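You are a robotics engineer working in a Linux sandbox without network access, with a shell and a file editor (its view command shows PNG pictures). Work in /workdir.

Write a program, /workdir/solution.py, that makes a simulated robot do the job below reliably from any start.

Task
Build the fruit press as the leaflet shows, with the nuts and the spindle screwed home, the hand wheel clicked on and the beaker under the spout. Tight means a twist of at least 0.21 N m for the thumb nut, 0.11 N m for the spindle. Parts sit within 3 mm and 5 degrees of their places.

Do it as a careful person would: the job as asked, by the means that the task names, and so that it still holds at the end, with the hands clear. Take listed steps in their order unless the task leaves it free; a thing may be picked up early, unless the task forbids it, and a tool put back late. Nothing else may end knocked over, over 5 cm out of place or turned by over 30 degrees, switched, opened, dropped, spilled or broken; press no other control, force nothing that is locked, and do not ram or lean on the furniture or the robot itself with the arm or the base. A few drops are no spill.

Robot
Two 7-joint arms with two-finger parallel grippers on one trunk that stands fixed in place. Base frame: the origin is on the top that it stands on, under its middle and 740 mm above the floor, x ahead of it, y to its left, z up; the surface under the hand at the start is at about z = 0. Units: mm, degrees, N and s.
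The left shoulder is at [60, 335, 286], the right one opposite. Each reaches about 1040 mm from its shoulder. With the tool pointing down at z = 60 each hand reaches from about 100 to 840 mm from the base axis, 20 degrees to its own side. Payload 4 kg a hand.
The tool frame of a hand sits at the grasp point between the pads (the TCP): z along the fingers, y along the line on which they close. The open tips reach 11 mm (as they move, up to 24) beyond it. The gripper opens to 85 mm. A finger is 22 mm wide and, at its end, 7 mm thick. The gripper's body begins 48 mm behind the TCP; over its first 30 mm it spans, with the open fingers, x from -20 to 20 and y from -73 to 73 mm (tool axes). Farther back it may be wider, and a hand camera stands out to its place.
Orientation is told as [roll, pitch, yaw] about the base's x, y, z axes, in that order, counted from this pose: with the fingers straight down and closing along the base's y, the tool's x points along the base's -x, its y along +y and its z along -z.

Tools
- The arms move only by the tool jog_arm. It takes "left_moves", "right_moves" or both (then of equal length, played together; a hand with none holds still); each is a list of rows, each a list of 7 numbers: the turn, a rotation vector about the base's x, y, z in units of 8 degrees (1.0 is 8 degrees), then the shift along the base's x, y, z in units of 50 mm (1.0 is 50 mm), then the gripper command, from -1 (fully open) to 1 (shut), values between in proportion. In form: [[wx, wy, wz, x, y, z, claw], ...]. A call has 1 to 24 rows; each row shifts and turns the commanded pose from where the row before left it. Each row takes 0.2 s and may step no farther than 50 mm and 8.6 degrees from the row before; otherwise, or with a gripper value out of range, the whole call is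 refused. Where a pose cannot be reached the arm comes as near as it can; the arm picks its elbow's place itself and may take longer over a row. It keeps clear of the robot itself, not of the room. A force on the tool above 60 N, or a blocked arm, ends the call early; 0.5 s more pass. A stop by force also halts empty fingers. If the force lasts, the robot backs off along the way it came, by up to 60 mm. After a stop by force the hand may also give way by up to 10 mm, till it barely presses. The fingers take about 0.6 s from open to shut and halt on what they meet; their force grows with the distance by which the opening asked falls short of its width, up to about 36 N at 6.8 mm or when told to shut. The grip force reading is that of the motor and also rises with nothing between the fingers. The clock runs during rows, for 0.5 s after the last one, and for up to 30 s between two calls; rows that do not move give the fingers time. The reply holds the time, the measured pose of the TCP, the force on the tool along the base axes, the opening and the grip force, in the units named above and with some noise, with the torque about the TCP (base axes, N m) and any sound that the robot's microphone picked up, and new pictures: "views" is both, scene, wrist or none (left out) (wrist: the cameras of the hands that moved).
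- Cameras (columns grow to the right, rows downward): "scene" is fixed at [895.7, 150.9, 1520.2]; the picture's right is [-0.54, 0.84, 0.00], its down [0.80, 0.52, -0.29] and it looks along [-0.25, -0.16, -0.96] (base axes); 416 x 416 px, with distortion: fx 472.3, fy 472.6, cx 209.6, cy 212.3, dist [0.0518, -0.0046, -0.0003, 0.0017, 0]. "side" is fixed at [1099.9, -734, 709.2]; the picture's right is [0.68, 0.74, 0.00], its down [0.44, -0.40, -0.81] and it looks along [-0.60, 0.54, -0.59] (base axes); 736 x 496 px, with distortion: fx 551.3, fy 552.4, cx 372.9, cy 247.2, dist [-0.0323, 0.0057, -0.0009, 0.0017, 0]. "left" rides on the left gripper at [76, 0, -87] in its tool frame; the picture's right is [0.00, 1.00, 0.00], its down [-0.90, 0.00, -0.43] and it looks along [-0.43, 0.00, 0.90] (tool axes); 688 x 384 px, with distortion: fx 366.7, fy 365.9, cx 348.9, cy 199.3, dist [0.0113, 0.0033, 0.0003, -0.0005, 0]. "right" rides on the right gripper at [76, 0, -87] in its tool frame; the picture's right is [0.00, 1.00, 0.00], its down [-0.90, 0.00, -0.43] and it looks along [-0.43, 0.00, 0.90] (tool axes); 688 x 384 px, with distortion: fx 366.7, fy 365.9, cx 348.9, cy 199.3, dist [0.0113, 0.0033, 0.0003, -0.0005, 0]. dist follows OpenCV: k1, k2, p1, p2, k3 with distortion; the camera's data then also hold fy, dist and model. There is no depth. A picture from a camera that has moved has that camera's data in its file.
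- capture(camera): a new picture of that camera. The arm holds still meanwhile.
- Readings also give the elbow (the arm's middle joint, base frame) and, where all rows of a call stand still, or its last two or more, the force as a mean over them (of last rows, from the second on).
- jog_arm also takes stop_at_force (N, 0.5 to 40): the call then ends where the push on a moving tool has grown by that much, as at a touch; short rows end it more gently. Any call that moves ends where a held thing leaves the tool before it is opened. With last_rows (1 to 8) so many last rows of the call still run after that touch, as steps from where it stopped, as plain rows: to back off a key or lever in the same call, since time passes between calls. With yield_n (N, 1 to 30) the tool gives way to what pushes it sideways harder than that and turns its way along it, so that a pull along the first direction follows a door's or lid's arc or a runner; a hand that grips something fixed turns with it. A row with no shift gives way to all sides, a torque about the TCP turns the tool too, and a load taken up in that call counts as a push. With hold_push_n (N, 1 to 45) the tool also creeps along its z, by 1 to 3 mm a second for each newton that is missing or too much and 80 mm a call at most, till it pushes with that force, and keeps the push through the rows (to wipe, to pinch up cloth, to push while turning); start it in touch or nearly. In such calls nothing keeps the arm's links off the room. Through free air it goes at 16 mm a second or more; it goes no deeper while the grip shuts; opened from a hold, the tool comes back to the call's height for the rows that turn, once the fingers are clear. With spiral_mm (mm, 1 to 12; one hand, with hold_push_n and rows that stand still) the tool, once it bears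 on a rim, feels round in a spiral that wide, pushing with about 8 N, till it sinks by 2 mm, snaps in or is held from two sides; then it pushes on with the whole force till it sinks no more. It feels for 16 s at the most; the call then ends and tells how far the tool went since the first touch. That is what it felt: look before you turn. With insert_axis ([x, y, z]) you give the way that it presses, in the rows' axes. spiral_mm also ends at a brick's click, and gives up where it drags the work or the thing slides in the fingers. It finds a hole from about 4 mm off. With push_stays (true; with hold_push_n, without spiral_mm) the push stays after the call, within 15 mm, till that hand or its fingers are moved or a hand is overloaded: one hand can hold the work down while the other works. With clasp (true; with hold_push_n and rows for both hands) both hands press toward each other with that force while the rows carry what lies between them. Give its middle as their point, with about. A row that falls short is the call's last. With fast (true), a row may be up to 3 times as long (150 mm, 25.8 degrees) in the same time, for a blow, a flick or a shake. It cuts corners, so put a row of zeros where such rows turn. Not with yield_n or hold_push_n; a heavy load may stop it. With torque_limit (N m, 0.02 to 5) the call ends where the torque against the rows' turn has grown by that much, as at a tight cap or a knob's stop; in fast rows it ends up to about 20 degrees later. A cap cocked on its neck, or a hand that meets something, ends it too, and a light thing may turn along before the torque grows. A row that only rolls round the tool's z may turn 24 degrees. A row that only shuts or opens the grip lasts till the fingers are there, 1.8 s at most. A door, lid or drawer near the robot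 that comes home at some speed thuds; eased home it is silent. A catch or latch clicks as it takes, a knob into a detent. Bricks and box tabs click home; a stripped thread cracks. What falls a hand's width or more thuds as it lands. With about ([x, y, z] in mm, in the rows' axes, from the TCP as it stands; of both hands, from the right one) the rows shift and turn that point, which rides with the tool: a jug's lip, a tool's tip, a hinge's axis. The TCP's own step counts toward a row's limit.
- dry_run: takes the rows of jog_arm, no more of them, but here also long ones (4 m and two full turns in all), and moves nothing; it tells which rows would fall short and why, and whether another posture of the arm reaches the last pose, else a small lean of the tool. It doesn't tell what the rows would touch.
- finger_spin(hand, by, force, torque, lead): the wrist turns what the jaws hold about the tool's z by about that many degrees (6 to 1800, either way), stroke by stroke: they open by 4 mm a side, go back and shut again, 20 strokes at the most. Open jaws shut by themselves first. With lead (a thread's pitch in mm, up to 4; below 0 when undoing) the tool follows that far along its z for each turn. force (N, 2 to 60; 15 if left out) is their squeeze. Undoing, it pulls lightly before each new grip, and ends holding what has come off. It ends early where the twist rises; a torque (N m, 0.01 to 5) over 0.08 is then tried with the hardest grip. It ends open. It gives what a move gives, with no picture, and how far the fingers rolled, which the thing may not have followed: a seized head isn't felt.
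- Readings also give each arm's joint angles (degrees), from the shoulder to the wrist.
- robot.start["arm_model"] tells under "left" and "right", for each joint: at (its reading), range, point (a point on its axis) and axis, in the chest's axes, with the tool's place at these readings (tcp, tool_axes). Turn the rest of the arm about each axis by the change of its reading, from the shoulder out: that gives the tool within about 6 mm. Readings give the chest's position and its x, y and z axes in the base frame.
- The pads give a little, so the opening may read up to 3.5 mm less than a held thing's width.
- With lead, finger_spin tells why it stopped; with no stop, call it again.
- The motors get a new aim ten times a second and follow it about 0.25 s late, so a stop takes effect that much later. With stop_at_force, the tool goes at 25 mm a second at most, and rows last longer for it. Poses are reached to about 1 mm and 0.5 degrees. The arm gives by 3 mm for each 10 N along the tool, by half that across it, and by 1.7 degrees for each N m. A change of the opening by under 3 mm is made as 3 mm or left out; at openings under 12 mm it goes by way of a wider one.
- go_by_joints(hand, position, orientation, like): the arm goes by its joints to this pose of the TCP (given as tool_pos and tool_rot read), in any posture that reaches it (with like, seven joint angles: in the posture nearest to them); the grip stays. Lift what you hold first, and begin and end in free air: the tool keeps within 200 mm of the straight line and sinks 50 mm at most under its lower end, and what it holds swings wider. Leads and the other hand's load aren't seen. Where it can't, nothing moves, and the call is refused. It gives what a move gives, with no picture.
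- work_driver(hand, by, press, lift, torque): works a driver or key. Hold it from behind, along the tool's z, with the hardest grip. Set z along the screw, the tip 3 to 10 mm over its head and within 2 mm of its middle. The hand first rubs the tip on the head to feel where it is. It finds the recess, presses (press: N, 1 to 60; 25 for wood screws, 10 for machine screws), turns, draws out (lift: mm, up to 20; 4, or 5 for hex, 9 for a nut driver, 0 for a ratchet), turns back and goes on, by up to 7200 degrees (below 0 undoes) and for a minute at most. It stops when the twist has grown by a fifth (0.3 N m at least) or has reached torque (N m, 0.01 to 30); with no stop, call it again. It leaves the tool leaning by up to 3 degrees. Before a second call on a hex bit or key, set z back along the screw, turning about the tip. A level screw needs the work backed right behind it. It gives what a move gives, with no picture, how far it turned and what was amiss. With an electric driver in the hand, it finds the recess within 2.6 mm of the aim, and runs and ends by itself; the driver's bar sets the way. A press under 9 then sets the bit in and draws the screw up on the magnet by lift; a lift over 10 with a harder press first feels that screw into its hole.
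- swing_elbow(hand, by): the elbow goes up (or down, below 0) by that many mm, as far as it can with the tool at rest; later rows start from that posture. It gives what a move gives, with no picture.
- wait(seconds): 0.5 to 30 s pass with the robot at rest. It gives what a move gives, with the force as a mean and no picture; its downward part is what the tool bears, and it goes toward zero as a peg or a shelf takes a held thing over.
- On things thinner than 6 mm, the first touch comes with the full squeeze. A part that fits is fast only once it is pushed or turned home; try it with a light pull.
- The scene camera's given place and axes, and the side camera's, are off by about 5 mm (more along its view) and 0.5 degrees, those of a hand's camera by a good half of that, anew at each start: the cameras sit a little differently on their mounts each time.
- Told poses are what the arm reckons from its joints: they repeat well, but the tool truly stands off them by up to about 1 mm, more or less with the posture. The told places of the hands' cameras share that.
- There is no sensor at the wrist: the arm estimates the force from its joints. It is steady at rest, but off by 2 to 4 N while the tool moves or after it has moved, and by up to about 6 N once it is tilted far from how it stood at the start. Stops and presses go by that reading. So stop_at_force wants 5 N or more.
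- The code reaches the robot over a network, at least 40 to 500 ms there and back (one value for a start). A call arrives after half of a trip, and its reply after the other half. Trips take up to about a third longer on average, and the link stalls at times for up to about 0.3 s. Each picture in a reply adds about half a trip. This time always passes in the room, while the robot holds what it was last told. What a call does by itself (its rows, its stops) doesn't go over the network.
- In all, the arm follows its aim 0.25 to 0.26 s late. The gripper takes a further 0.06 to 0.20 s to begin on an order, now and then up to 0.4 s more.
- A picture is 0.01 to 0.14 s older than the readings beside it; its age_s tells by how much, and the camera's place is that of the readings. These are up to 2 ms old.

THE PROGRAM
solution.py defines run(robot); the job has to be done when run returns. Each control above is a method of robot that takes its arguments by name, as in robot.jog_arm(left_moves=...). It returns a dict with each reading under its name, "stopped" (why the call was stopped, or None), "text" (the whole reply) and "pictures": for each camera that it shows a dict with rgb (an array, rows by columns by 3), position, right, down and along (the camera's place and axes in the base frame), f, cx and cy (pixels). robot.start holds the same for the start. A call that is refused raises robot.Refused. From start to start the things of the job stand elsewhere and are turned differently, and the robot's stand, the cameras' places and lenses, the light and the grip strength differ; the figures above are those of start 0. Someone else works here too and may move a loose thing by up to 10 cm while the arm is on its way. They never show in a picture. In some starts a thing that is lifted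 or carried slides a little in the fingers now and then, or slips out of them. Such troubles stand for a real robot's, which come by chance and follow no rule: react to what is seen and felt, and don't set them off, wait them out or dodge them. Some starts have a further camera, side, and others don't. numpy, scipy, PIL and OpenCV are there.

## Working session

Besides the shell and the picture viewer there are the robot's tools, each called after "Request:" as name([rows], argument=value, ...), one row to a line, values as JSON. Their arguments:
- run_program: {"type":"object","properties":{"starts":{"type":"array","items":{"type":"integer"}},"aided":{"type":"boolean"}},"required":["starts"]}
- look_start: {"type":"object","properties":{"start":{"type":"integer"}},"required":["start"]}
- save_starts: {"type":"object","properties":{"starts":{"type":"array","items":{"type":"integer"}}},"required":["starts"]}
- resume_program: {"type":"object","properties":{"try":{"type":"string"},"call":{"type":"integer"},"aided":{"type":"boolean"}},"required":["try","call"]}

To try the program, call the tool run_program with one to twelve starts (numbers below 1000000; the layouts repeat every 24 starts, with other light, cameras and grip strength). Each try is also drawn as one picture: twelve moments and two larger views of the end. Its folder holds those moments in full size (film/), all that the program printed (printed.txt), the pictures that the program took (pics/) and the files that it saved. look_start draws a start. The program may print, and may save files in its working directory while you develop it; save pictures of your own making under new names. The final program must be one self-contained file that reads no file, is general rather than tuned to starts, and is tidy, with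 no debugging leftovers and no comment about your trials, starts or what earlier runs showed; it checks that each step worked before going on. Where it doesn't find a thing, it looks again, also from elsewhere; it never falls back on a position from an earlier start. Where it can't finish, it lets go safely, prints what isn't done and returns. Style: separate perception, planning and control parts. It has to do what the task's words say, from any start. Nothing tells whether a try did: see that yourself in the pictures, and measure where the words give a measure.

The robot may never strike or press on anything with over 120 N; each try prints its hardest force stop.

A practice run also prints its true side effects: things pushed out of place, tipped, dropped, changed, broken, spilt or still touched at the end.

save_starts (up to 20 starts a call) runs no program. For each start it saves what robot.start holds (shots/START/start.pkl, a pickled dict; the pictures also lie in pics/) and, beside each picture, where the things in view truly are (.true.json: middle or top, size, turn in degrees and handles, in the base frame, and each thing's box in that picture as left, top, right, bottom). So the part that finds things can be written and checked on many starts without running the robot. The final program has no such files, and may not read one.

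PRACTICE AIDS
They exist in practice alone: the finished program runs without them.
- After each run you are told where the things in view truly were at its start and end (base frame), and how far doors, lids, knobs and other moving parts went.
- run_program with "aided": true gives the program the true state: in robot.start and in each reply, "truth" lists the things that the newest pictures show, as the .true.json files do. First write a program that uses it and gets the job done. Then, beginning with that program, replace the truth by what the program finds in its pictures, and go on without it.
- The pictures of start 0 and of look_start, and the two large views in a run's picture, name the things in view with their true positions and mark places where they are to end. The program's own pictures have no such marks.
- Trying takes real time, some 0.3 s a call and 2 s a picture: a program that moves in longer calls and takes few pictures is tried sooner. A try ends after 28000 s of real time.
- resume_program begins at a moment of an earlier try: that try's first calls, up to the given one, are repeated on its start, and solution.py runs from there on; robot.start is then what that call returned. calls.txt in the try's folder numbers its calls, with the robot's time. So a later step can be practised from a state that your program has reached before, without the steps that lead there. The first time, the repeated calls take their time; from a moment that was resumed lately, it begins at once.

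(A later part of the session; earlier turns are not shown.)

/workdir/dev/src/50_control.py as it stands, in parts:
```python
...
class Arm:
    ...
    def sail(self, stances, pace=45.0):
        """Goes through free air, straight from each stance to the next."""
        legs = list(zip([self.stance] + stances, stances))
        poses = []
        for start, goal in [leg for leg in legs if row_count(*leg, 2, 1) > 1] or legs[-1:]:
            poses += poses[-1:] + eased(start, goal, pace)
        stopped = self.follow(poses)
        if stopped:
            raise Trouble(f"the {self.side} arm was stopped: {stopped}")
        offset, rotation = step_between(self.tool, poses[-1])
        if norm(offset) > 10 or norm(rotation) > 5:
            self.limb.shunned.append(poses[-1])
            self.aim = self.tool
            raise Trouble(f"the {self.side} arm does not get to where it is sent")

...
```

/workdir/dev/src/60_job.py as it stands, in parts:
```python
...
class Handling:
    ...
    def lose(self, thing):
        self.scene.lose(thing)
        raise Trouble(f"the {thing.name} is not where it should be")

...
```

```bash
cd /workdir/dev; sed -n 400,730p src/30_perception.py; cat hooks.py; cat ex8.py; cat lg.sh; cat build.py
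```

```text
def scattered(merits, places, crowd):
    """The indices of some places, best first, with at most a crowd of them from any one patch of the table."""
    patches, order = Counter(), []
    for index in np.argsort(-merits)[:20000]:
        patch = tuple(places[index, :2] // 70)
        patches[patch] += 1
        if patches[patch] <= crowd:
            order.append(index)
    return order


class Volume:
    """The space round a place in which a stray part is sought."""

    CELL, SIZE = 4.0, (150, 150, 72)

    def __init__(self, clues, known, place):
        self.clues = clues
        self.origin = np.r_[place[:2] - self.CELL * np.array(self.SIZE[:2]) / 2, -8]
        self.cells = self.origin + self.CELL * np.indices(self.SIZE).reshape(3, -1).T
        feet = self.cells[::self.SIZE[2]] * [1, 1, 0]
        votes = sum(2 * on_top.astype(int) - shown for on_top, shown in (clue.at(feet, clue.table) for clue in clues))
        self.room = self.cells[:, 2] + 100 * np.repeat(votes < 0, self.SIZE[2])
        for thing in known:
            corners = moved(thing.pose, thing.shape.corners)
            near = ((self.cells > corners.min(0) - 12) & (self.cells < corners.max(0) + 12)).all(1)
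            self.room[near] = np.minimum(self.room[near], thing.distance(self.cells[near]))
        self.likeness = np.mean([clue.at(self.cells, clue.odds)[0] for clue in clues], axis=0)

    def index(self, points):
        cells = ((points - self.origin) / self.CELL).round().astype(int)
        return np.ravel_multi_index(np.moveaxis(cells, -1, 0), self.SIZE, mode="clip")

    def unrest(self, points):
        """How badly each set of points sinks into what is known, or floats above it."""
        room = self.room[self.index(points)]
        return 0.3 * np.maximum(-room - 1.5, 0).mean(-1) + 0.02 * np.maximum(room.min(-1) - 3, 0)

    def merit(self, points, normals):
        """How well each set of surface points covers the pixels that look like the part."""
        merit = -self.unrest(points)
        for clue in self.clues:
            facing = np.einsum("nki,ni->nk", normals, unit(clue.view.pose[:3, 3] - points[:, 0]))
            merit += 4 * (np.maximum(facing, 0) * clue.at(points, clue.odds)[0]).mean(1) / len(self.clues)
        return merit

    def poses(self, shape, count, rest=None):
        """The likeliest poses of a shape, lying anyhow or in one way on the table, each with its merit."""
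        chance = np.random.default_rng(0)
        skin = chance.choice(shape.skin, 150)
        normals, skin = shape.normals(skin), skin - shape.middle
        free = rest is None
        tries, kept, rounds = (100000, 300, 250) if free else (10000, 40, 80)

        def turned(rotations, vectors):
            return vectors @ rotations.as_matrix().transpose(0, 2, 1)

        def merit(rotations, places):
            return self.merit(turned(rotations, skin) + places[:, None], turned(rotations, normals))

        def spins(angles):
            return Rotation.from_rotvec(angles * [0, 0, 1])

        weights = np.maximum(self.likeness - 0.1, 1e-3) ** 2 * (self.room > 0) * (self.room < 40)
        rotations = (Rotation.random(tries, chance) if free else
                     spins(chance.uniform(0, 2 * np.pi, (tries, 1))) * Rotation.from_matrix(rest[:3, :3]))
        places = (chance.choice(self.cells, tries, p=weights / weights.sum())
                  - rotations.apply(chance.choice(skin, tries)))
        if not free:
            places[:, 2] = moved(rest, shape.middle)[2]
        points = turned(rotations, skin[:30]) + places[:, None]
        best = scattered(self.likeness[self.index(points)].mean(1) - self.unrest(points), places, kept // 4)[:kept]
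        rotations, places = rotations[best], places[best]
        merits, levers = merit(rotations, places), (shape.size.sum() - shape.size) / 2.5
        for stride in np.geomspace(6, 0.7, rounds):
            twists, shifts = chance.normal(size=(2, kept, 3)) * stride
            trial = (rotations * Rotation.from_rotvec(twists / levers) if free else spins(twists / shape.radius) * rotations,
                     places + shifts * [0.5, 0.5, 0.5 * free])
            gained = merit(*trial)
            better = gained > merits
            merits[better], places[better] = gained[better], trial[1][better]
            rotations = Rotation.from_quat(np.where(better[:, None], trial[0].as_quat(), rotations.as_quat()))
        poses = []
        for index in scattered(merits, places, kept // 8):
            pose = shift(*places[index]) @ turn(*rotations[index].as_rotvec(degrees=True)) @ shift(*-shape.middle)
            if len(poses) < count and all(shape.unlike(pose, other) > 3.5 for _, other in poses):
                poses.append((merits[index], pose))
        return poses


def free_fit(views, part, known, reach):
    """Fits a part in all its freedoms, within a few times `reach` of where it is thought to be."""
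    sways = np.minimum(np.degrees(2.5 * reach / (part.shape.size.sum() - part.shape.size)), 3 * reach)
    sways[2] *= bool(KINDS[part.name].period)
    return fit(views, [part], known, part.pose @ shift(*part.shape.middle), (reach, reach, reach, *sways))


def hunt(views, part, colours, known, place, guesses):
    """The likeliest pose of a part that may lie anyhow round a place, and how much edge speaks for it."""
    shape, palette = part.shape, palette_of(colours)
    volume = Volume([Clues(view, palette, known) for view in views], known, place)
    chance_support = 0.25 if shape.solids[0].material == "steel" else 0.36

    def fitted(pose, reach):
        found = free_fit(views, part.at(pose), known, reach)
        pose = found.motion @ pose
        return (found.support - volume.unrest(moved(pose, shape.skin)) - chance_support) * found.extent, pose

    poses = volume.poses(shape, 10)
    for tilt in KINDS[part.name].tilts:
        poses += volume.poses(shape, 3, shape.lying(tilt))
    top = max(merit for merit, _ in poses)
    starts = [pose for merit, pose in poses if merit >= min(0.3 * top, top)] + guesses
    _, pose = max((fitted(pose, 3) for pose in starts), key=lambda pair: pair[0])
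    middle = shift(*moved(pose, shape.middle))
    starts = [shape.flipped(pose, axis) for axis in range(3)]
    starts += [middle @ turn(z=angle) @ inverse(middle) @ pose for angle in range(0, 360, 45 if shape.radius < 40 else 360)]
    return max((fitted(pose, 2) for pose in starts), key=lambda pair: pair[0])


def calibrate(views, thing, others):
    """How a hand's camera really sits on its mount, and the pose of the thing that the views show."""
    mount, pose = np.eye(4), thing.pose
    for spread in ((6, 6, 4, 0.4, 0.4, 2), (1, 1, 1, 0.3, 0.3, 0.5)):
        placed = thing.at(pose)
        frame = centre_frame(placed)
        sightings = []
        for view in views:
            view.pose = view.told @ mount
            found = fit([view], [placed], others, frame, spread)
            if found.support > 0.4:
                sightings.append((view.told, inverse(view.pose) @ found.motion @ frame))
        if len(sightings) < 3:
            return None

        def placing(values):
            return frame @ nudge([values[6], values[7], 0, 0, 0, values[8]])

        def misfit(values):
            errors = [values[:6] / [3, 3, 3, 0.3, 0.3, 0.3], values[6:] / 20]
            for told, seen in sightings:
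                offset, rotation = step_between(placing(values), told @ nudge(values[:6]) @ seen)
                errors += [offset / [0.35, 0.35, 0.7], rotation / [0.25, 0.25, 0.15]]
            return np.concatenate(errors)

        values = least_squares(misfit, np.zeros(9), loss="soft_l1", f_scale=2.0).x
        mount, pose = nudge(values[:6]), placing(values) @ inverse(frame) @ pose
    for view in views:
        view.pose = view.told @ mount
    return mount, pose


class Scene:
    """What is known of the things on the table."""

    ON_TABLE = "base", "rack", "beam", "black hoop", "brass hoop", "plunger", "block", "beaker", "wheel", "nut", "nut"

    def __init__(self):
        self.things = [Thing(name, KINDS[name].shape, np.eye(4), lost=True) for name in self.ON_TABLE]
        self.things += [Thing(seat.name, KINDS[seat.name].shape, seat.pose, self.named(host), seat.hover)
                        for host, seats in HOLDERS.items() for seat in seats]
        self.base = self.named("base")
        self.fixtures = []
        self.colours = defaultdict(list)    # in which each kind of part has lately been seen
        self.ground = []                    # points at which things have stood, and so of the table

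    def named(self, name):
        return next(thing for thing in self.things if thing.name == name)

    def lost_standing(self):
        """The lost things that can stand on the table by themselves."""
        return [thing for thing in self.things if thing.lost and thing.name in self.ON_TABLE]

    def known(self, *without):
        return [thing for thing in self.things + self.fixtures
                if not thing.lost and not (thing.host and thing.host.lost) and thing not in without]

    def group(self, thing):
        """A thing and all that stands in it."""
        return [thing] + [rider for rider in self.things if rider.host is thing]

    def parts(self, *without):
        return [thing for thing in self.known(*self.fixtures, *without) if KINDS[thing.name].grasps]

    def open_steps(self):
        done = [thing.built for thing in self.things]
        return [seat for seat in STEPS if seat not in done]

    def holder_seats(self, part):
        return [(self.named(name), seat) for name, seats in HOLDERS.items() for seat in seats if seat.name == part.name]

    def touches_press(self, part):
        return any(thing.distance(part.skin).min() < 6 for thing in self.group(self.base) if thing is not part)

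    def missing(self):
        """A lost thing that has not been looked for yet, or one without which the next step cannot be done."""
        name = self.open_steps()[0].name
        spares = [thing for thing in self.things if thing.name == name and not thing.built]
        needed = [self.base] + ([] if set(spares) & set(self.known()) else [part.host or part for part in spares])
        return next((thing for thing in self.things if thing.lost and not thing.sought),
                    next((thing for thing in needed if thing.lost), None))

    def lose(self, thing):
        thing.host, thing.lift, thing.built, thing.lost, thing.sought = None, 30.0, None, True, False

    def shove(self, thing, motion):
        for member in self.group(thing):
            member.pose = motion @ member.pose

    def period(self, thing):
        return 360 if thing.fallen else KINDS[thing.name].period

    def note_colours(self, view, things):
        for part in {thing.name: thing for thing in things if KINDS[thing.name].grasps}.values():
            colours = colours_of(view, part, self.known(part))
            if len(colours) > 10:
                self.colours[part.name] = self.colours[part.name][-7:] + [colours]

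    def track(self, view, thing, sway):
        """Places a thing on the table anew if the view shows it about where it was. Returns whether it does."""
        group = self.group(thing)
        slender = int(thing.shape.size[1] / thing.shape.size[0] / 3) * (not thing.fallen)
        starts = [thing.pose @ shift(y=35 * step) @ inverse(thing.pose) for step in range(-slender, slender + 1)]
        fits = [slide_fit(view, carried(start, group), self.known(*group), sway, self.period(thing))
                for start in starts]
        found, start = max(zip(fits, starts), key=lambda pair: pair[0].weight)
        if found.support < {"steel": 0.25, "enamel": 0.33}.get(thing.shape.solids[0].material, 0.42) or found.extent < 15:
            return False
        self.shove(thing, found.motion @ start)
        self.note_colours(view, [thing])
        return True

    def refine(self, view, part, frame, spread, need):
        """Places one part anew, in all six freedoms. Returns whether the view shows it."""
        found = fit([view], [part], self.known(part), frame, spread)
        if found.support < need:
            return False
        part.pose = found.motion @ part.pose
        self.note_colours(view, [part])
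        return True

    def face(self, views, thing):
        """Gives a thing that looks much the same from both ends a half turn, if the views speak for it."""
        group = self.group(thing)
        half_turn = thing.pose @ turn(z=180) @ inverse(thing.pose)
        both = [[slide_fit(view, carried(start, group), self.known(*group), 4, 360) for view in views]
                for start in (np.eye(4), half_turn)]
        ahead, behind = (sum(found.weight for found in fits) for fits in both)
        if behind > ahead:
            self.shove(thing, max(both[1], key=lambda found: found.weight).motion @ half_turn)

    def find(self, views, thing):
        """Looks all over the table for a lost thing that stands on it."""
        x, y = self.base.middle[:2]
        area = (150, 900, -700, 700) if self.base.lost else (x - 540, x + 540, y - 540, y + 540)
        upright = inverse(thing.pose)
        merit, motion = search(views, carried(upright, self.group(thing)), self.known(), area, KINDS[thing.name].period)
        print("find", thing.name, round(merit, 2), None if motion is None else motion[:2, 3].round())
        if merit > 0.5:
            self.shove(thing, motion @ upright)
            thing.lost = False
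            if self.period(thing) == 360:
                self.face(views, thing)
            self.ground += list(moved(thing.pose, thing.shape.corners)[:, :2])
            for view in views * (thing is not self.base):
                self.note_colours(view, self.group(thing))

    def find_leaflet(self, views):
        """Looks for the leaflet, which stands somewhere behind the press."""
        x, y, _ = moved(self.base.pose, [-190, -200, 0])
        leaflet = Thing("leaflet", LEAFLET, turn(z=heading(self.base.pose) - 35))
        merit, motion = search(views, [leaflet], [self.base], (x - 350, x + 350, y - 350, y + 350), 70)
        print("find leaflet", round(merit, 2), None if motion is None else (inverse(self.base.pose) @ motion)[:2, 3].round())
        if merit > 0.45:
            self.fixtures = carried(motion, [leaflet])

    def hunt(self, views, part, place):
        """Looks round a place for a lost thing; a part that has been seen before may lie anyhow."""
        if not self.colours[part.name]:
            self.find(views, part)
            return
        steps = [seat for seat in self.open_steps() if seat.name == part.name == self.open_steps()[0].name]
        seats = [(self.base, seat) for seat in steps] + self.holder_seats(part)
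        guesses = [part.pose] + [host.pose @ seat.pose for host, seat in seats]
        guesses = [pose for pose in guesses if norm(pose[:2, 3] - place[:2]) < 120]
        merit, pose = hunt(views, part, np.vstack(self.colours[part.name]), self.known(), place, guesses)
        print("hunt", part.name, round(merit), part.at(pose).middle.round(), round(part.at(pose).tilt))
        if merit < 12:
            return
        kind = KINDS[part.name]
        part.pose, part.lost = part.shape.flipped(pose, 0) if kind.reversible and pose[2, 2] < 0 else pose, False
        if 0 in kind.tilts and abs(part.pose[2, 3]) < 3.5 and np.radians(part.tilt) * part.shape.radius < 3:
            part.pose = centre_frame(part) @ shift(z=-part.middle[2])
        for seat in steps:
            home = self.base.pose @ seat.pose
            home = shift(z=np.clip(part.pose[2, 3] - home[2, 3], 0, seat.thread)) @ home
            if part.shape.unlike(part.pose, home) < 2.5:
                part.pose, part.host, part.lift = home, self.base, seat.hover
                part.built = None if seat.thread or seat.clicks else seat

    def check(self, views, *but):
        """Takes all things for lost that the views should show where they were, and do not. Returns them."""
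        gone = []
        for thing in self.known(*self.fixtures, *but):
            group = self.group(thing)
            showing = [view for view in views if Outline(view, group, self.known(*group), 1).weights.sum() > 15
                       and view.shows(moved(thing.pose, thing.shape.corners)).all()]
            showing.sort(key=lambda view: norm(view.pose[:3, 3] - thing.middle))
            if showing and not thing.host and not any(self.track(view, thing, 4) for view in showing):
                self.lose(thing)
                gone.append(thing)
        return gone

    def check_staves(self, views, *but):
        """Takes the staves for lost that no longer stand in their slots, unless a hoop holds them. Returns them."""
        gone = []
        for stave in self.known(*but):
            if stave.name == "stave" and stave.host and not self.named("black hoop").built:
                found = free_fit(views, stave, self.known(stave), 1)
                if found.extent > 80 and (found.support < 0.42 or STAVE.unlike(found.motion @ stave.pose, stave.pose) > 5):
                    self.lose(stave)
                    gone.append(stave)
        return gone
# ---- development hooks
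import pickle, base64, traceback, time as _time
np.set_printoptions(suppress=True, precision=1, linewidth=200)
RESUME = None
STOP_AFTER = 99
_log = open('log.txt', 'w'); _n = [0]; _records = []; _print = print; _truth = {}; _last = {}; _hunts = []; _said = [0]
def log(*a):
    _print(*a, file=_log); _log.flush()
def print(*a):
    log('##', *a)
    if str(a[0]).startswith(('Trying', 'Not', 'The', 'Giving')):
        _said[0] += 1
        if _said[0] < 12 or not str(a[0]).startswith('Trying'): _print(_n[0], str(a[0])[:130])
def _note_truth(r):
    T = r.get('truth') or []
    _truth[_n[0]] = T
    for t in T:
        key = (t['name'], tuple(t['centre']), t.get('yaw'), t.get('tilt'))
        if not any(k[0] == key[0] and np.abs(np.subtract(k[1], key[1])).max() <= 1 and abs((k[3] or 0) - (key[3] or 0)) <= 1 and abs(k[2] - key[2]) <= 2 for k in _last):
            if _n[0]: log('   TRUE', t['name'], t['centre'], 'yaw', t.get('yaw'), 'tilt', t.get('tilt'))
            _last[key] = 1
_call = Link.call
def _hook_call(self, control, **kw):
    r = _call(self, control, **kw); _n[0] += 1
    side = kw.get('hand') or ('left' if 'left_moves' in kw else 'right' if 'right_moves' in kw else None)
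    opt = {k: v for k, v in kw.items() if not k.endswith('moves') and k != 'hand'}
    if side:
        rows = kw.get(side + '_moves', [])
        extra = [l for l in r['text'].splitlines() if not l.startswith(('left_', 'right_', 'time_s', 'chest', 'truth', 'stopped')) and 'joints allow' not in l]
        stop = (r['stopped'] or '').split(';')[0].replace('the force on the tool changed by as much as was asked', 'force').replace('stopped in row ', 'STOP').replace(f' ({side} hand)', '')
        log(f"{_n[0]} t{r['time_s']:.0f} {side[0]} {control[:3]}{len(rows)} {opt or ''} p{r[side+'_tool_pos']} r{r[side+'_tool_rot']} F{r[side+'_contact_force']} w{r[side+'_grip_width']}", stop, ' | '.join(extra)[:300], 'J', *np.round(r[side+'_joint angles']).astype(int))
    else: log(_n[0], control, opt)
    if r.get('pictures'): _note_truth(r)
    return r
Link.call = _hook_call
_vinit = View.__init__
def _hook_view(self, picture, *a, **k):
    _vinit(self, picture, *a, **k); self.number = _n[0]
View.__init__ = _hook_view
_names = {id(v): k for k, v in list(globals().items()) if isinstance(v, Shape)}
def _pack(t): return (t.name, _names.get(id(t.shape)), t.pose.copy())
def _packv(views): return [(v.number, v.told, v.pose, None if v.hand is None else (v.hand.pose, 2 * v.hand.shape.solids[-3].rings[0, 0, 1])) for v in views]
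_fit = fit; _quiet = [0]
def fit(views, things, others, frame, spread, *a, **k):
    r = _fit(views, things, others, frame, spread, *a, **k)
    if _quiet[0]: return r
    d = inverse(frame) @ r.motion @ frame
    rv = Rotation.from_matrix(d[:3, :3]).as_rotvec(degrees=True)
    P = r.motion @ things[0].pose
    log(f"   fit#{len(_records)} v{views[0].number} {things[0].name}x{len(things)} sup {r.support:.2f} ext {r.extent:.0f} d{d[:3,3]} {rv} -> {P[:3,3]} {heading(P):.1f} mid{moved(P, things[0].shape.middle)}")
    _records.append(dict(views=_packv(views), things=[_pack(t) for t in things], others=[_pack(t) for t in others], frame=frame, spread=spread, motion=r.motion.copy(), support=r.support))
    return r
_hunt = hunt
def hunt(views, part, colours, known, place, guesses):
    _quiet[0] = 1; r = _hunt(views, part, colours, known, place, guesses); _quiet[0] = 0
    _hunts.append(dict(views=_packv(views), part=_pack(part), colours=colours.astype(np.float16), known=[_pack(t) for t in known], place=np.array(place), guesses=guesses, result=r))
    log(f'   hunt#{len(_hunts) - 1}'); return r
_cal = calibrate
def calibrate(*a):
    r = _cal(*a)
    if r: log('   MOUNT', np.round(r[0][:3, 3], 2).tolist(), np.round(Rotation.from_matrix(r[0][:3, :3]).as_rotvec(degrees=True), 2).tolist(), np.round(r[1][:2, 3], 2).tolist())
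    return r
_lose = Scene.lose
def _hook_lose(self, t): log('   LOSE', t.name, t.middle); _lose(self, t)
Scene.lose = _hook_lose
def _state(job):
    S = job.scene; T = S.things; ix = {t: i for i, t in enumerate(T)}; h = job.handling if job.busy else None; A = job.lookout.arms
    return dict(things=[(t.name, t.pose.copy(), ix.get(t.host), t.lift, t.lost, t.sought, t.built and STEPS.index(t.built)) for t in T],
                fixtures=[t.pose for t in S.fixtures], ground=np.array(S.ground, np.float16),
                colours={k: [c[::max(1, len(c) // 150)].astype(np.uint8) for c in v] for k, v in S.colours.items()},
                active=A.index(job.lookout.active) if job.lookout.active else None,
                arms=[(a.mount, a.asked, a.yaw, a.aim.copy(), None if a.load is None else a.load.pose.copy(), list(a.limb.shunned)) for a in A],
                handling=h and (A.index(h.arm), ix[h.part], dict(vars(h.grasp)), ix.get(h.plan.host), dict(vars(h.seat)), h.plan.pick, h.placed))
def _restore(job, s):
    S = job.scene; T = S.things; A = job.lookout.arms
    for t, (n, p, h, l, lost, sought, b) in zip(T, s['things']):
        t.pose, t.host, t.lift, t.lost, t.sought, t.built = p, None if h is None else T[h], l, lost, sought, None if b is None else STEPS[b]
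    S.fixtures = [Thing('leaflet', LEAFLET, p) for p in s['fixtures']]; S.ground = list(s['ground'].astype(float))
    S.colours.update({k: [c.astype(np.float32) for c in v] for k, v in s['colours'].items()})
    job.lookout.active = None if s['active'] is None else A[s['active']]
    if s['handling']:
        a, p, g, h, seat, pick, placed = s['handling']
        job.handling = Handling(A[a], S, Transfer(0, A[a].limb, T[p], Grasp(**g), None if h is None else T[h], Seat(**seat), pick))
        job.handling.under_way, job.handling.placed = True, placed
    for a, (m, k, y, aim, load, sh) in zip(A, s['arms']):
        a.mount, a.asked, a.yaw, a.aim, a.limb.shunned = m, k, y, aim, sh
        if load is not None: a.load = job.handling.part.at(load)
_states = {}; _job = []
def _save(): pickle.dump(dict(records=_records, states=_states, truth=_truth, hunts=_hunts), open('dump.pkl', 'wb'))
_advance = Job.advance
def _hook_advance(self):
    _states.setdefault(_n[0], _state(self)); _save()
    done = len(STEPS) - len(self.scene.open_steps()); m = self.scene.missing()
    log(f'==== step {done} {self.scene.open_steps()[0].name}', 'EMPTY' if self.busy else f'SEARCH {m.name} {m.sought}' if m else 'TRANSFER', f'at call {_n[0]} cpu {_time.process_time():.0f}')
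    if done >= STOP_AFTER: raise SystemExit
    return _advance(self)
Job.advance = _hook_advance
def run(robot):
    job = Job(robot); t = _time.time(); _note_truth(robot.start); _job.append(job)
    log('wall', _time.strftime('%H:%M:%S'), 'cameras', list(robot.start.get('pictures', {})))
    if RESUME:
        _n[0] = RESUME[0]; _restore(job, pickle.loads(base64.b64decode(RESUME[1]))); Lookout.begin = lambda self: None
    try: job.run()
    except SystemExit: pass
    except Exception: log(traceback.format_exc()); _print(traceback.format_exc()[-400:])
    _print('built', len(STEPS) - len(job.scene.open_steps()), 'calls', _n[0], 'real', round(_time.time() - t), 'cpu', round(_time.process_time()))
    log('wall', _time.strftime('%H:%M:%S'))
    _states.setdefault(_n[0], _state(job)); _save()
# ---- development only: drops parts on purpose
_drop = dict(k=None, steps=None, rng=None, jam=None)
_follow = Arm.follow
def _follow_and_drop(self, poses, **o):
    if self.load and _drop['k'] is not None:
        k = _drop['k']
        if k < len(poses):
            _drop['k'] = None
            if k > 5: _follow(self, poses[:k - 4], **o); poses = poses[k - 4:]; k = 4
            chain = [self.aim] + poses[:k + 3]; rows = []; width = self.opening
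            for i, (a, b) in enumerate(zip(chain, chain[1:])):
                off, r = step_between(a, b); off = off * min(1, 49.8 / max(norm(off), 1e-9)); r = r * min(1, 8.55 / max(norm(r), 1e-9))
                rows.append([*(r / 8), *(off / 50), 1 if i < k else 1 - 2 * min(width + 9, 85) / 85])
            rows += [[0] * 6 + [rows[-1][6]]] * 2
            self.link.call('jog_arm', **{self.side + '_moves': np.round(rows, 5).tolist()})
            for pose in chain: self.yaw = self.stance_of(pose)[5]
            self.aim = self.tool; self.asked = 0; self.hold()
            log('DROP', self.load.name, (self.tool @ self.load.pose)[:3, 3])
            return 'a drop was injected'
        _drop['k'] -= len(poses)
    return _follow(self, poses, **o)
Arm.follow = _follow_and_drop
_fetch = Handling.fetch
def _fetch_and_arm(self):
    if _drop['rng'] is None:
        rng = _drop['rng'] = np.random.default_rng(int(self.scene.base.pose[0, 3] * 100))
        _drop['steps'] = set(rng.permutation(8)[:DROPS[0]].tolist()) | set((8 + rng.permutation(9)[:DROPS[1]]).tolist()); _drop['jam'] = rng.choice([12, 13, 14, 0, 0, 0])
        log('DROPS', sorted(_drop['steps']), 'jam', _drop['jam'])
    step = STEPS.index(self.scene.open_steps()[0]); _drop['k'] = None
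    if self.plan.host is self.scene.base and step in _drop['steps']:
        _drop['steps'].discard(step); _drop['k'] = int(_drop['rng'].integers(3, 48))
    _fetch(self)
Handling.fetch = _fetch_and_arm
_screw = Handling.screw
def _screw_and_jam(self):
    _drop['k'] = None
    if STEPS.index(self.scene.open_steps()[0]) == _drop['jam']:
        _drop['jam'] = None; self.arm.load, self.part.pose = None, self.plan.target(self.seat.thread)
        self.arm.spin(480, self.seat.pitch, 0.3); raise Trouble('a jam was injected')
    _screw(self)
Handling.screw = _screw_and_jam
_build = Job.build
def _build_on(self):
    self.ACTIONS = 14
    for _ in range(4):
        try: return _build(self)
        except Failure as e:
            print('Giving up on a step:', e); self.leave(); S = self.scene; step = S.open_steps()[0]; Lookout.begin = lambda self: None
            if step.name in ('beam', 'spindle'): return
            part = min((t for t in S.things if t.name == step.name and not t.built), key=lambda t: (not t.lost, not t.fallen))
            if not part.lost: S.fixtures.append(replace(part))
            part.pose, part.host, part.built, part.lost = S.base.pose @ step.pose, S.base, step, False
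Job.build = _build_on
DROPS = 2, 4
#!/bin/bash
# lg.sh RUN from to : log lines between calls
f=$(ls -d /workdir/runs/$1* | head -1)/log.txt
awk -v a=$2 -v b=$3 '/^[0-9]+ /{n=$1} n>=a&&n<=b' $f | tr -d "'" | sed 's/, /,/g; s/  */ /g; s/\[ /[/g; s/{views: wrist}/LOOK/; s/stop_at_force: /f/' | cut -c1-${4:-200}
"""build.py [final] [stop=N] [resume=RUN:CALL] [extra.py ...]"""
import glob,sys,pickle,base64
parts=[open(f).read().rstrip('\n') for f in sorted(glob.glob('/workdir/dev/src/[0-9]*.py'))]
if 'final' not in sys.argv:
    parts.append(open('/workdir/dev/hooks.py').read())
    for a in sys.argv[1:]:
        if a.startswith('stop='): parts.append('STOP_AFTER='+a[5:])
        elif a.startswith('resume='):
            r,c=a[7:].split(':'); s=pickle.load(open(glob.glob(f'/workdir/runs/{r}*/dump.pkl')[0],'rb'))['states'][int(c)]
            parts.append('RESUME=(%s,%r)'%(c,base64.b64encode(pickle.dumps(s))))
        else: parts.append(open(a).read())
open('/workdir/solution.py','w').write('\n\n\n'.join(parts)+'\n')
compile(open('/workdir/solution.py').read(),'s','exec')
```

```bash
cd /workdir/runs; for d in 015_start*; do echo "== $d"; grep -a "Trying\|Giving\|DROP \|held thing left" $d/log.txt | sed 's/.*Trying again, as /  T: /' | cut -c1-70 | sed 's/^\([0-9]*\) t.*/  slip at \1/' | tr '\n' ';' | sed 's/the //g; s/does not get to where it is sent/NOREACH/g; s/is not where it should be/NOTTHERE/g' | cut -c1-1500; echo; done
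```

```text
== 015_start48
DROP stave [ 693.5 -183.6  128.4];  T: right arm was stopped: a drop was injected.;DROP stave [ 384.1 -152.2  270.2];  T: right arm was stopped: a drop was injected.;  slip at 264;  T: right arm was stopped: stopped in row 6 (right hand): hel;## Giving up on a step: stave could not be put in its place;DROP plunger [ 384.9 -108.2  265. ];  T: right arm was stopped: a drop was injected.;DROP beam [329.6  64.3 279.6];  T: right arm was stopped: a drop was injected.;  T: nut NOTTHERE.;

== 015_start49
DROP stave [ 685.7 -101.4  120.3];  T: left arm was stopped: a drop was injected.;  T: left arm NOREACH.;DROP stave [491.9 198.2 270.4];  T: left arm was stopped: a drop was injected.;  T: stave did not come along with fingers.;  T: stave did not come along with fingers.;  T: stave NOTTHERE.;## Giving up on a step: stave could not be put in its place;  T: black hoop did not come along with fingers.;DROP brass hoop [509.7  29.7  78. ];  T: left arm was stopped: a drop was injected.;DROP nut [565.8 424.1 181.1];  T: left arm was stopped: a drop was injected.;  T: left arm NOREACH.;DROP spindle [538.5 592.5  67.4];  T: left arm was stopped: a drop was injected.;

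== 015_start50
DROP stave [574.8 209.9 148.6];  T: left arm was stopped: a drop was injected.;  T: left arm NOREACH.;  T: left arm NOREACH.;  T: left arm NOREACH.;  T: left arm NOREACH.;  T: left arm NOREACH.;  T: left arm NOREACH.;  T: left arm NOREACH.;## Giving up on a step: stave could not be put in its place;  T: left arm NOREACH.;  T: left arm NOREACH.;  T: left arm NOREACH.;DROP stave [663.4  64.9 178.2];  T: left arm was stopped: a drop was injected.;  T: left arm NOREACH.;  T: left arm NOREACH.;  T: left arm NOREACH.;DROP beam [601.2 397.9 232.5];  T: left arm was stopped: a drop was injected.;  T: nut NOTTHERE.;

== 015_start51
DROP stave [ 725.8 -103.9  121.7];  T: left arm was stopped: a drop was injected.;DROP stave [627.3 207.2 189.5];  T: left arm was stopped: a drop was injected.;DROP brass hoop [557.3 241.5 154.5];  T: left arm was stopped: a drop was injected.;DROP beam [747.4 540.4  29.3];  T: left arm was stopped: a drop was injected.;DROP nut [629.9 484.5  29.9];  T: left arm was stopped: a drop was injected.;  T: left arm NOREACH.;DROP beaker [737.4 355.6  46.2];  T: left arm was stopped: a drop was injected.;

== 015_start52
DROP stave [728.3 -71.   33.3];  T: left arm was stopped: a drop was injected.;  T: left arm NOREACH.;  T: stave is not held as it should be.;  T: left arm NOREACH.;  T: stave is not held as it should be.;  T: stave is not held as it should be.;  T: stave is not held as it should be.;DROP stave [667.  -26.7 128. ];  T: left arm was stopped: a drop was injected.;  slip at 353;DROP brass hoop [483.5  55.9 257.8];  T: left arm was stopped: a drop was injected.;DROP beam [679.2 500.7 279.3];  T: left arm was stopped: a drop was injected.;  T: a jam was injected.;  T: left arm NOREACH.;  T: left arm NOREACH.;  T: block NOTTHERE.;  T: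 block NOTTHERE.;  T: block NOTTHERE.;  T: spindle does not screw home.;  slip at 656;  T: left arm was stopped: stopped in row 10 (left hand): held;  T: spindle does not screw home.;## Giving up on a step: spindle could not be put in its place;

== 015_start53
DROP stave [637.8  54.6 128. ];  T: left arm was stopped: a drop was injected.;  T: stave NOTTHERE.;  T: stave NOTTHERE.;  T: stave NOTTHERE.;  slip at 236;  T: left arm was stopped: stopped in row 6 (left hand): held ;DROP stave [604.   70.4 136. ];  T: left arm was stopped: a drop was injected.;  T: stave NOTTHERE.;  slip at 391;  T: left arm was stopped: stopped in row 5 (left hand): held ;DROP plunger [487.  141.9 265. ];  T: left arm was stopped: a drop was injected.;DROP nut [653.2 329.6  29.1];  T: left arm was stopped: a drop was injected.;

== 015_start54
DROP stave [532.5 315.1 199.4];  T: left arm was stopped: a drop was injected.;  T: left arm NOREACH.;  T: left arm NOREACH.;  T: left arm NOREACH.;DROP stave [567.2 298.6 118.4];  T: left arm was stopped: a drop was injected.;DROP beam [701.2 575.8 115.5];  T: left arm was stopped: a drop was injected.;  T: a jam was injected.;DROP nut [533.4 365.5 241.7];  T: left arm was stopped: a drop was injected.;  T: left arm NOREACH.;DROP spindle [531.9 536.5  66.9];  T: left arm was stopped: a drop was injected.;DROP wheel [631.9 609.   29.8];  T: left arm was stopped: a drop was injected.;

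== 015_start55
  T: left arm NOREACH.;  T: left arm NOREACH.;DROP stave [683.9 -27.3 107.1];  T: left arm was stopped: a drop was injected.;  T: left arm NOREACH.;  T: left arm NOREACH.;  T: left arm NOREACH.;  T: left arm NOREACH.;  T: left arm NOREACH.;  T: left arm NOREACH.;## Giving up on a step: stave could not be put in its place;DROP stave [485.3 195.8 209.8];  T: left arm was stopped: a drop was injected.;  T: stave NOTTHERE.;  T: left arm NOREACH.;  T: right arm NOREACH.;  T: left arm NOREACH.;  T: right arm NOREACH.;  T: left arm NOREACH.;  T: right arm NOREACH.;  T: left arm NOREACH.;  T: right arm NOREACH.;  T: left arm NOREACH.;  T: right arm NOREACH.;  T: left arm NOREACH.;  T: right arm NOREACH.;## Giving up on a step: stave could not be put in its place;  T: left arm NOREACH.;  T: left arm NOREACH.;  T: left arm NOREACH.;  T: left arm NOREACH.;  T: left arm NOREACH.;DROP nut [584.8 365.1  67.3];  T: left arm was stopped: a drop was injected.;  T: left arm NOREACH.;

== 015_start56
DROP stave [650.7  53.7 268.8];  T: left arm was stopped: a drop was injected.;  slip at 79;  T: left arm was stopped: stopped in row 20 (left hand): held;DROP stave [496.5 307.1 193. ];  T: left arm was stopped: a drop was injected.;## Giving up on a step: stave could not be put in its place;  slip at 505;  T: left arm was stopped: stopped in row 5 (left hand): held ;## Giving up on a step: stave could not be put in its place;## Giving up on a step: stave could not be put in its place;  slip at 951;  T: left arm was stopped: stopped in row 5 (left hand): held ;  T: no arm can take stave to its place.;  T: no arm can take stave to its place.;  T: no arm can take stave to its place.;  T: no arm can take stave to its place.;  T: no arm can take stave to its place.;  T: no arm can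 take stave to its place.;## Giving up on a step: stave could not be put in its place;

== 015_start57
  T: stave NOTTHERE.;DROP stave [510.1 215.9 270.5];  T: left arm was stopped: a drop was injected.;  T: stave did not come along with fingers.;  T: stave did not come along with fingers.;DROP stave [683.7  32.5 101.4];  T: left arm was stopped: a drop was injected.;DROP brass hoop [508.8  11.   30.3];  T: left arm was stopped: a drop was injected.;DROP beam [722.4 502.2  61.2];  T: left arm was stopped: a drop was injected.;DROP nut [630.7 408.   67.3];  T: left arm was stopped: a drop was injected.;

== 015_start65
DROP stave [573.1 116.7 129.8];  T: left arm was stopped: a drop was injected.;  T: left arm NOREACH.;  T: no arm can take stave to its place.;  T: no arm can take stave to its place.;  T: no arm can take stave to its place.;  T: no arm can take stave to its place.;  T: no arm can take stave to its place.;  T: no arm can take stave to its place.;  T: no arm can take stave to its place.;## Giving up on a step: stave could not be put in its place;DROP black hoop [458.4 438.5 270. ];  T: left arm was stopped: a drop was injected.;DROP brass hoop [525.8 252.3 209. ];  T: left arm was stopped: a drop was injected.;  T: base NOTTHERE.;  T: brass hoop NOTTHERE.;  T: brass hoop NOTTHERE.;  T: base NOTTHERE.;  T: base NOTTHERE.;## Giving up on a step: brass hoop could not be put in its place;  T: plunger does not go into its place.;  T: plunger does not go into its place.;  T: plunger does not go into its place.;  T: plunger does not go into its place.;  T: plunger does not go into its place.;  T: plunger does not go into its place.;  T: plunger does not go into its place.;## Giving up on a step: plunger could not be put in its place;DROP nut [516.  149.6 239.9];  T: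 left arm was stopped: a drop was injected.;  T: left arm NOREACH.;DROP nut [552.7 478.9 122.1];  T: left arm was stopped: a drop was injected.;

== 015_start66
DROP stave [745.2  39.5  38.3];  T: left arm was stopped: a drop was injected.;DROP stave [528.8 203.9 210.5];  T: left arm was stopped: a drop was injected.;DROP brass hoop [491.7 263.6 170. ];  T: left arm was stopped: a drop was injected.;DROP plunger [ 654.7 -113.7   46.4];  T: left arm was stopped: a drop was injected.;  slip at 340;DROP beam [659.4 450.3 104.7];  T: left arm was stopped: a drop was injected.;  T: left arm NOREACH.;  T: left arm NOREACH.;  T: left arm NOREACH.;DROP spindle [499.4 646.8  58.9];  T: left arm was stopped: a drop was injected.;  T: a jam was injected.;  T: beaker NOTTHERE.;
```

```bash
cd /workdir/runs; for d in 015_start*; do echo "== $d"; grep -a -B3 "does not get to" $d/log.txt | grep -a "^[0-9]" | tail -n 40 | awk 'NR%1==0' | grep -a "short\|fell\|reach" | cut -c1-330 | head -4; done
```

```text
== 015_start48
== 015_start49
85 t269 l jog24  p[680.8, -97.9, 225.7] r[-0.6, 16.1, 98.6] F[1.1, -0.6, 1.5] w9.9  left hand out of reach, approached as far as the arm can: row 6 (row 6: joint 4 at its end (1 is at the shoulder); short by 9.0 mm and 0.0 degrees) J 29 71 -14 2 2 97 49
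86 t270 l jog10  p[679.1, -96.4, 239.2] r[-0.8, 16.6, 98.6] F[0.7, 1.6, -0.1] w9.9  left hand out of reach, approached as far as the arm can: row 2 (row 2: joint 4 at its end (1 is at the shoulder); short by 22.0 mm and 0.0 degrees) J 29 69 -15 2 2 97 49
499 t1915 l jog24  p[515.0, 341.7, 308.5] r[0.2, -0.1, -50.0] F[1.6, 0.2, 1.8] w41.1  left hand out of reach, approached as far as the arm can: row 8 (row 8: joint 6, 7 at its end (1 is at the shoulder); short by 3.0 mm and 8.0 degrees) J -37 65 -116 80 67 117 176
== 015_start50
146 t432 l jog24  p[689.5, -19.8, 226.5] r[-0.4, 15.9, 79.9] F[0.0, -0.4, -1.3] w9.9  left hand out of reach, approached as far as the arm can: row 6 (row 6: joint 4 at its end (1 is at the shoulder); short by 8.0 mm and 0.0 degrees) J 22 70 -13 2 -3 103 73
147 t434 l jog15  p[687.7, -18.5, 239.0] r[-0.8, 16.1, 79.9] F[-0.3, -0.3, 0.1] w9.9  left hand out of reach, approached as far as the arm can: row 2 (row 2: joint 4 at its end (1 is at the shoulder); short by 8.0 mm and 0.0 degrees) J 22 69 -11 2 -5 104 73
164 t463 l jog24  p[690.4, -20.0, 225.1] r[-0.5, 16.0, 79.6] F[0.9, -1.0, -0.1] w9.9  left hand out of reach, approached as far as the arm can: row 6 (row 6: joint 4 at its end (1 is at the shoulder); short by 8.0 mm and 0.0 degrees) J 22 71 -11 1 -5 104 74
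165 t464 l jog15  p[688.2, -19.0, 238.5] r[-0.9, 16.4, 79.5] F[-0.1, -0.3, 0.0] w9.9  left hand out of reach, approached as far as the arm can: row 2 (row 2: joint 4 at its end (1 is at the shoulder); short by 8.0 mm and 0.0 degrees) J 22 69 -8 2 -8 104 73
== 015_start51
450 t1564 l jog24  p[553.0, 342.9, 306.4] r[0.7, -0.2, -44.0] F[1.0, 1.3, 1.7] w41.2  left hand out of reach, approached as far as the arm can: row 7 (row 7: joint 6, 7 at its end (1 is at the shoulder); short by 3.0 mm and 8.0 degrees) J -33 66 -113 73 72 118 175
== 015_start52
106 t338 l jog24  p[717.1, -15.9, 227.8] r[-0.4, 16.1, 97.3] F[0.2, -1.0, -3.2] w9.9  left hand out of reach, approached as far as the arm can: row 6 (row 6: joint 4 at its end (1 is at the shoulder); short by 8.0 mm and 0.0 degrees) J 22 71 -11 1 -3 100 57
107 t339 l jog24  p[715.7, -15.4, 236.7] r[-0.7, 16.2, 97.3] F[1.5, 0.2, -3.6] w9.9  left hand out of reach, approached as far as the arm can: row 2 (row 2: joint 4 at its end (1 is at the shoulder); short by 15.0 mm and 0.0 degrees) J 22 70 -10 2 -4 99 57
490 t1749 l jog24  p[532.3, 169.3, 306.7] r[0.0, -0.5, -63.2] F[0.2, 0.1, 1.0] w41.2  left hand out of reach, approached as far as the arm can: row 8 (row 8: joint 6, 7 at its end (1 is at the shoulder); short by 2.0 mm and 7.0 degrees) J -12 66 -113 71 72 118 176
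557 t2474 l jog23  p[538.2, 373.8, 304.4] r[0.2, -0.3, -42.5] F[0.3, -0.4, 0.3] w40.5  left hand out of reach, approached as far as the arm can: row 5 (row 5: joint 6, 7 at its end (1 is at the shoulder); short by 2.0 mm and 8.0 degrees) J -38 66 -114 75 70 117 175
== 015_start53
== 015_start54
131 t416 l jog24  p[712.8, 51.1, 226.8] r[0.1, 11.9, 84.9] F[-2.2, 1.3, -1.5] w9.9  left hand out of reach, approached as far as the arm can: row 6 (row 6: joint 4 at its end (1 is at the shoulder); short by 8.0 mm and 0.0 degrees) J 18 70 1 1 -13 106 74
132 t418 l jog24  p[712.0, 51.1, 234.7] r[-0.3, 11.9, 84.9] F[-1.8, 1.0, -1.6] w9.9  left hand out of reach, approached as far as the arm can: row 3 (row 3: joint 4 at its end (1 is at the shoulder); short by 15.0 mm and 0.0 degrees) J 18 69 2 2 -14 106 74
136 t430 l jog24  p[686.3, -0.1, 235.1] r[-8.2, -12.0, -39.8] F[-2.2, 1.8, -1.3] w9.9  left hand out of reach, approached as far as the arm can: row 1 (row 1: joint 7 at its end (1 is at the shoulder); short by 3.0 mm and 6.0 degrees) J 9 71 -96 33 78 96 175
137 t431 l jog14  p[686.4, -0.1, 234.8] r[-8.0, -12.2, -41.0] F[-1.7, 2.0, -0.9] w9.9  left hand out of reach, approached as far as the arm can: row 1 (row 1: joint 7 at its end (1 is at the shoulder); short by 3.0 mm and 7.0 degrees) J 10 74 -108 33 89 100 176
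== 015_start55
411 t1172 r jog20  p[107.1, -8.6, 379.9] r[27.9, -26.6, -43.8] F[-0.8, 0.9, 1.1] w61.9  right hand out of reach, approached as far as the arm can: row 1 (row 1: the arm would meet the robot's body; short by 28.0 mm and 6.0 degrees) J 56 13 -71 99 44 98 12
415 t1220 l jog24  p[77.3, 76.3, 380.1] r[17.5, -38.8, -21.0] F[3.3, -1.3, -0.8] w62.6  left hand out of reach, approached as far as the arm can: row 8 (row 8: the arm would meet the robot's body; short by 4.0 mm and 1.0 degrees) J 5 -36 -76 102 7 84 115
420 t1272 r jog20  p[106.9, -8.3, 380.0] r[27.7, -26.4, -44.0] F[-0.9, 0.3, 1.1] w61.9  right hand out of reach, approached as far as the arm can: row 1 (row 1: the arm would meet the robot's body; short by 27.0 mm and 6.0 degrees) J 56 14 -71 99 44 98 12
424 t1319 l jog24  p[78.2, 75.4, 380.2] r[17.5, -38.7, -21.3] F[2.3, -1.3, 0.9] w62.6  left hand out of reach, approached as far as the arm can: row 8 (row 8: the arm would meet the robot's body; short by 5.0 mm and 2.0 degrees) J 7 -31 -81 102 11 85 108
== 015_start56
== 015_start57
== 015_start65
186 t526 l jog24  p[669.6, -100.2, 215.1] r[0.2, 12.1, 106.5] F[1.2, -1.7, -0.8] w10.0  left hand out of reach, approached as far as the arm can: row 5 (row 5: joint 4 at its end (1 is at the shoulder); short by 8.0 mm and 0.0 degrees) J 32 71 -16 2 7 98 40
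187 t527 l jog23  p[668.7, -99.7, 226.6] r[-0.4, 12.2, 106.4] F[-0.4, -1.1, 0.1] w10.0  left hand out of reach, approached as far as the arm can: row 1 (row 1: joint 4 at its end (1 is at the shoulder); short by 13.0 mm and 0.0 degrees) J 32 70 -15 1 7 99 40
892 t2850 l jog24  p[515.3, 148.9, 307.9] r[-0.2, -0.2, -67.0] F[0.0, -0.7, -1.2] w41.2  left hand out of reach, approached as far as the arm can: row 7 (row 7: joint 6, 7 at its end (1 is at the shoulder); short by 2.0 mm and 3.0 degrees) J -10 65 -113 72 71 117 175
== 015_start66
402 t1305 l jog23  p[492.6, 162.2, 304.2] r[-0.3, -0.4, -71.5] F[1.9, -0.5, -0.4] w41.0  left hand out of reach, approached as far as the arm can: row 5 (row 5: joint 6, 7 at its end (1 is at the shoulder); short by 2.0 mm and 5.0 degrees) J -13 66 -116 78 69 118 176
449 t1970 l jog24  p[490.2, 366.0, 307.4] r[0.0, -0.5, -50.2] F[2.2, -0.1, -2.6] w40.3  left hand out of reach, approached as far as the arm can: row 7 (row 7: joint 6, 7 at its end (1 is at the shoulder); short by 1.0 mm and 3.0 degrees) J -42 66 -118 84 65 117 175
463 t2197 l jog21  p[488.4, 366.9, 275.0] r[0.5, -0.2, 63.4] F[2.2, 0.2, -2.0] w41.0  left hand out of reach, approached as far as the arm can: row 5 (row 5: joint 6, 7 at its end (1 is at the shoulder); short by 2.0 mm and 7.0 degrees) J 37 67 121 92 -63 118 -176
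```

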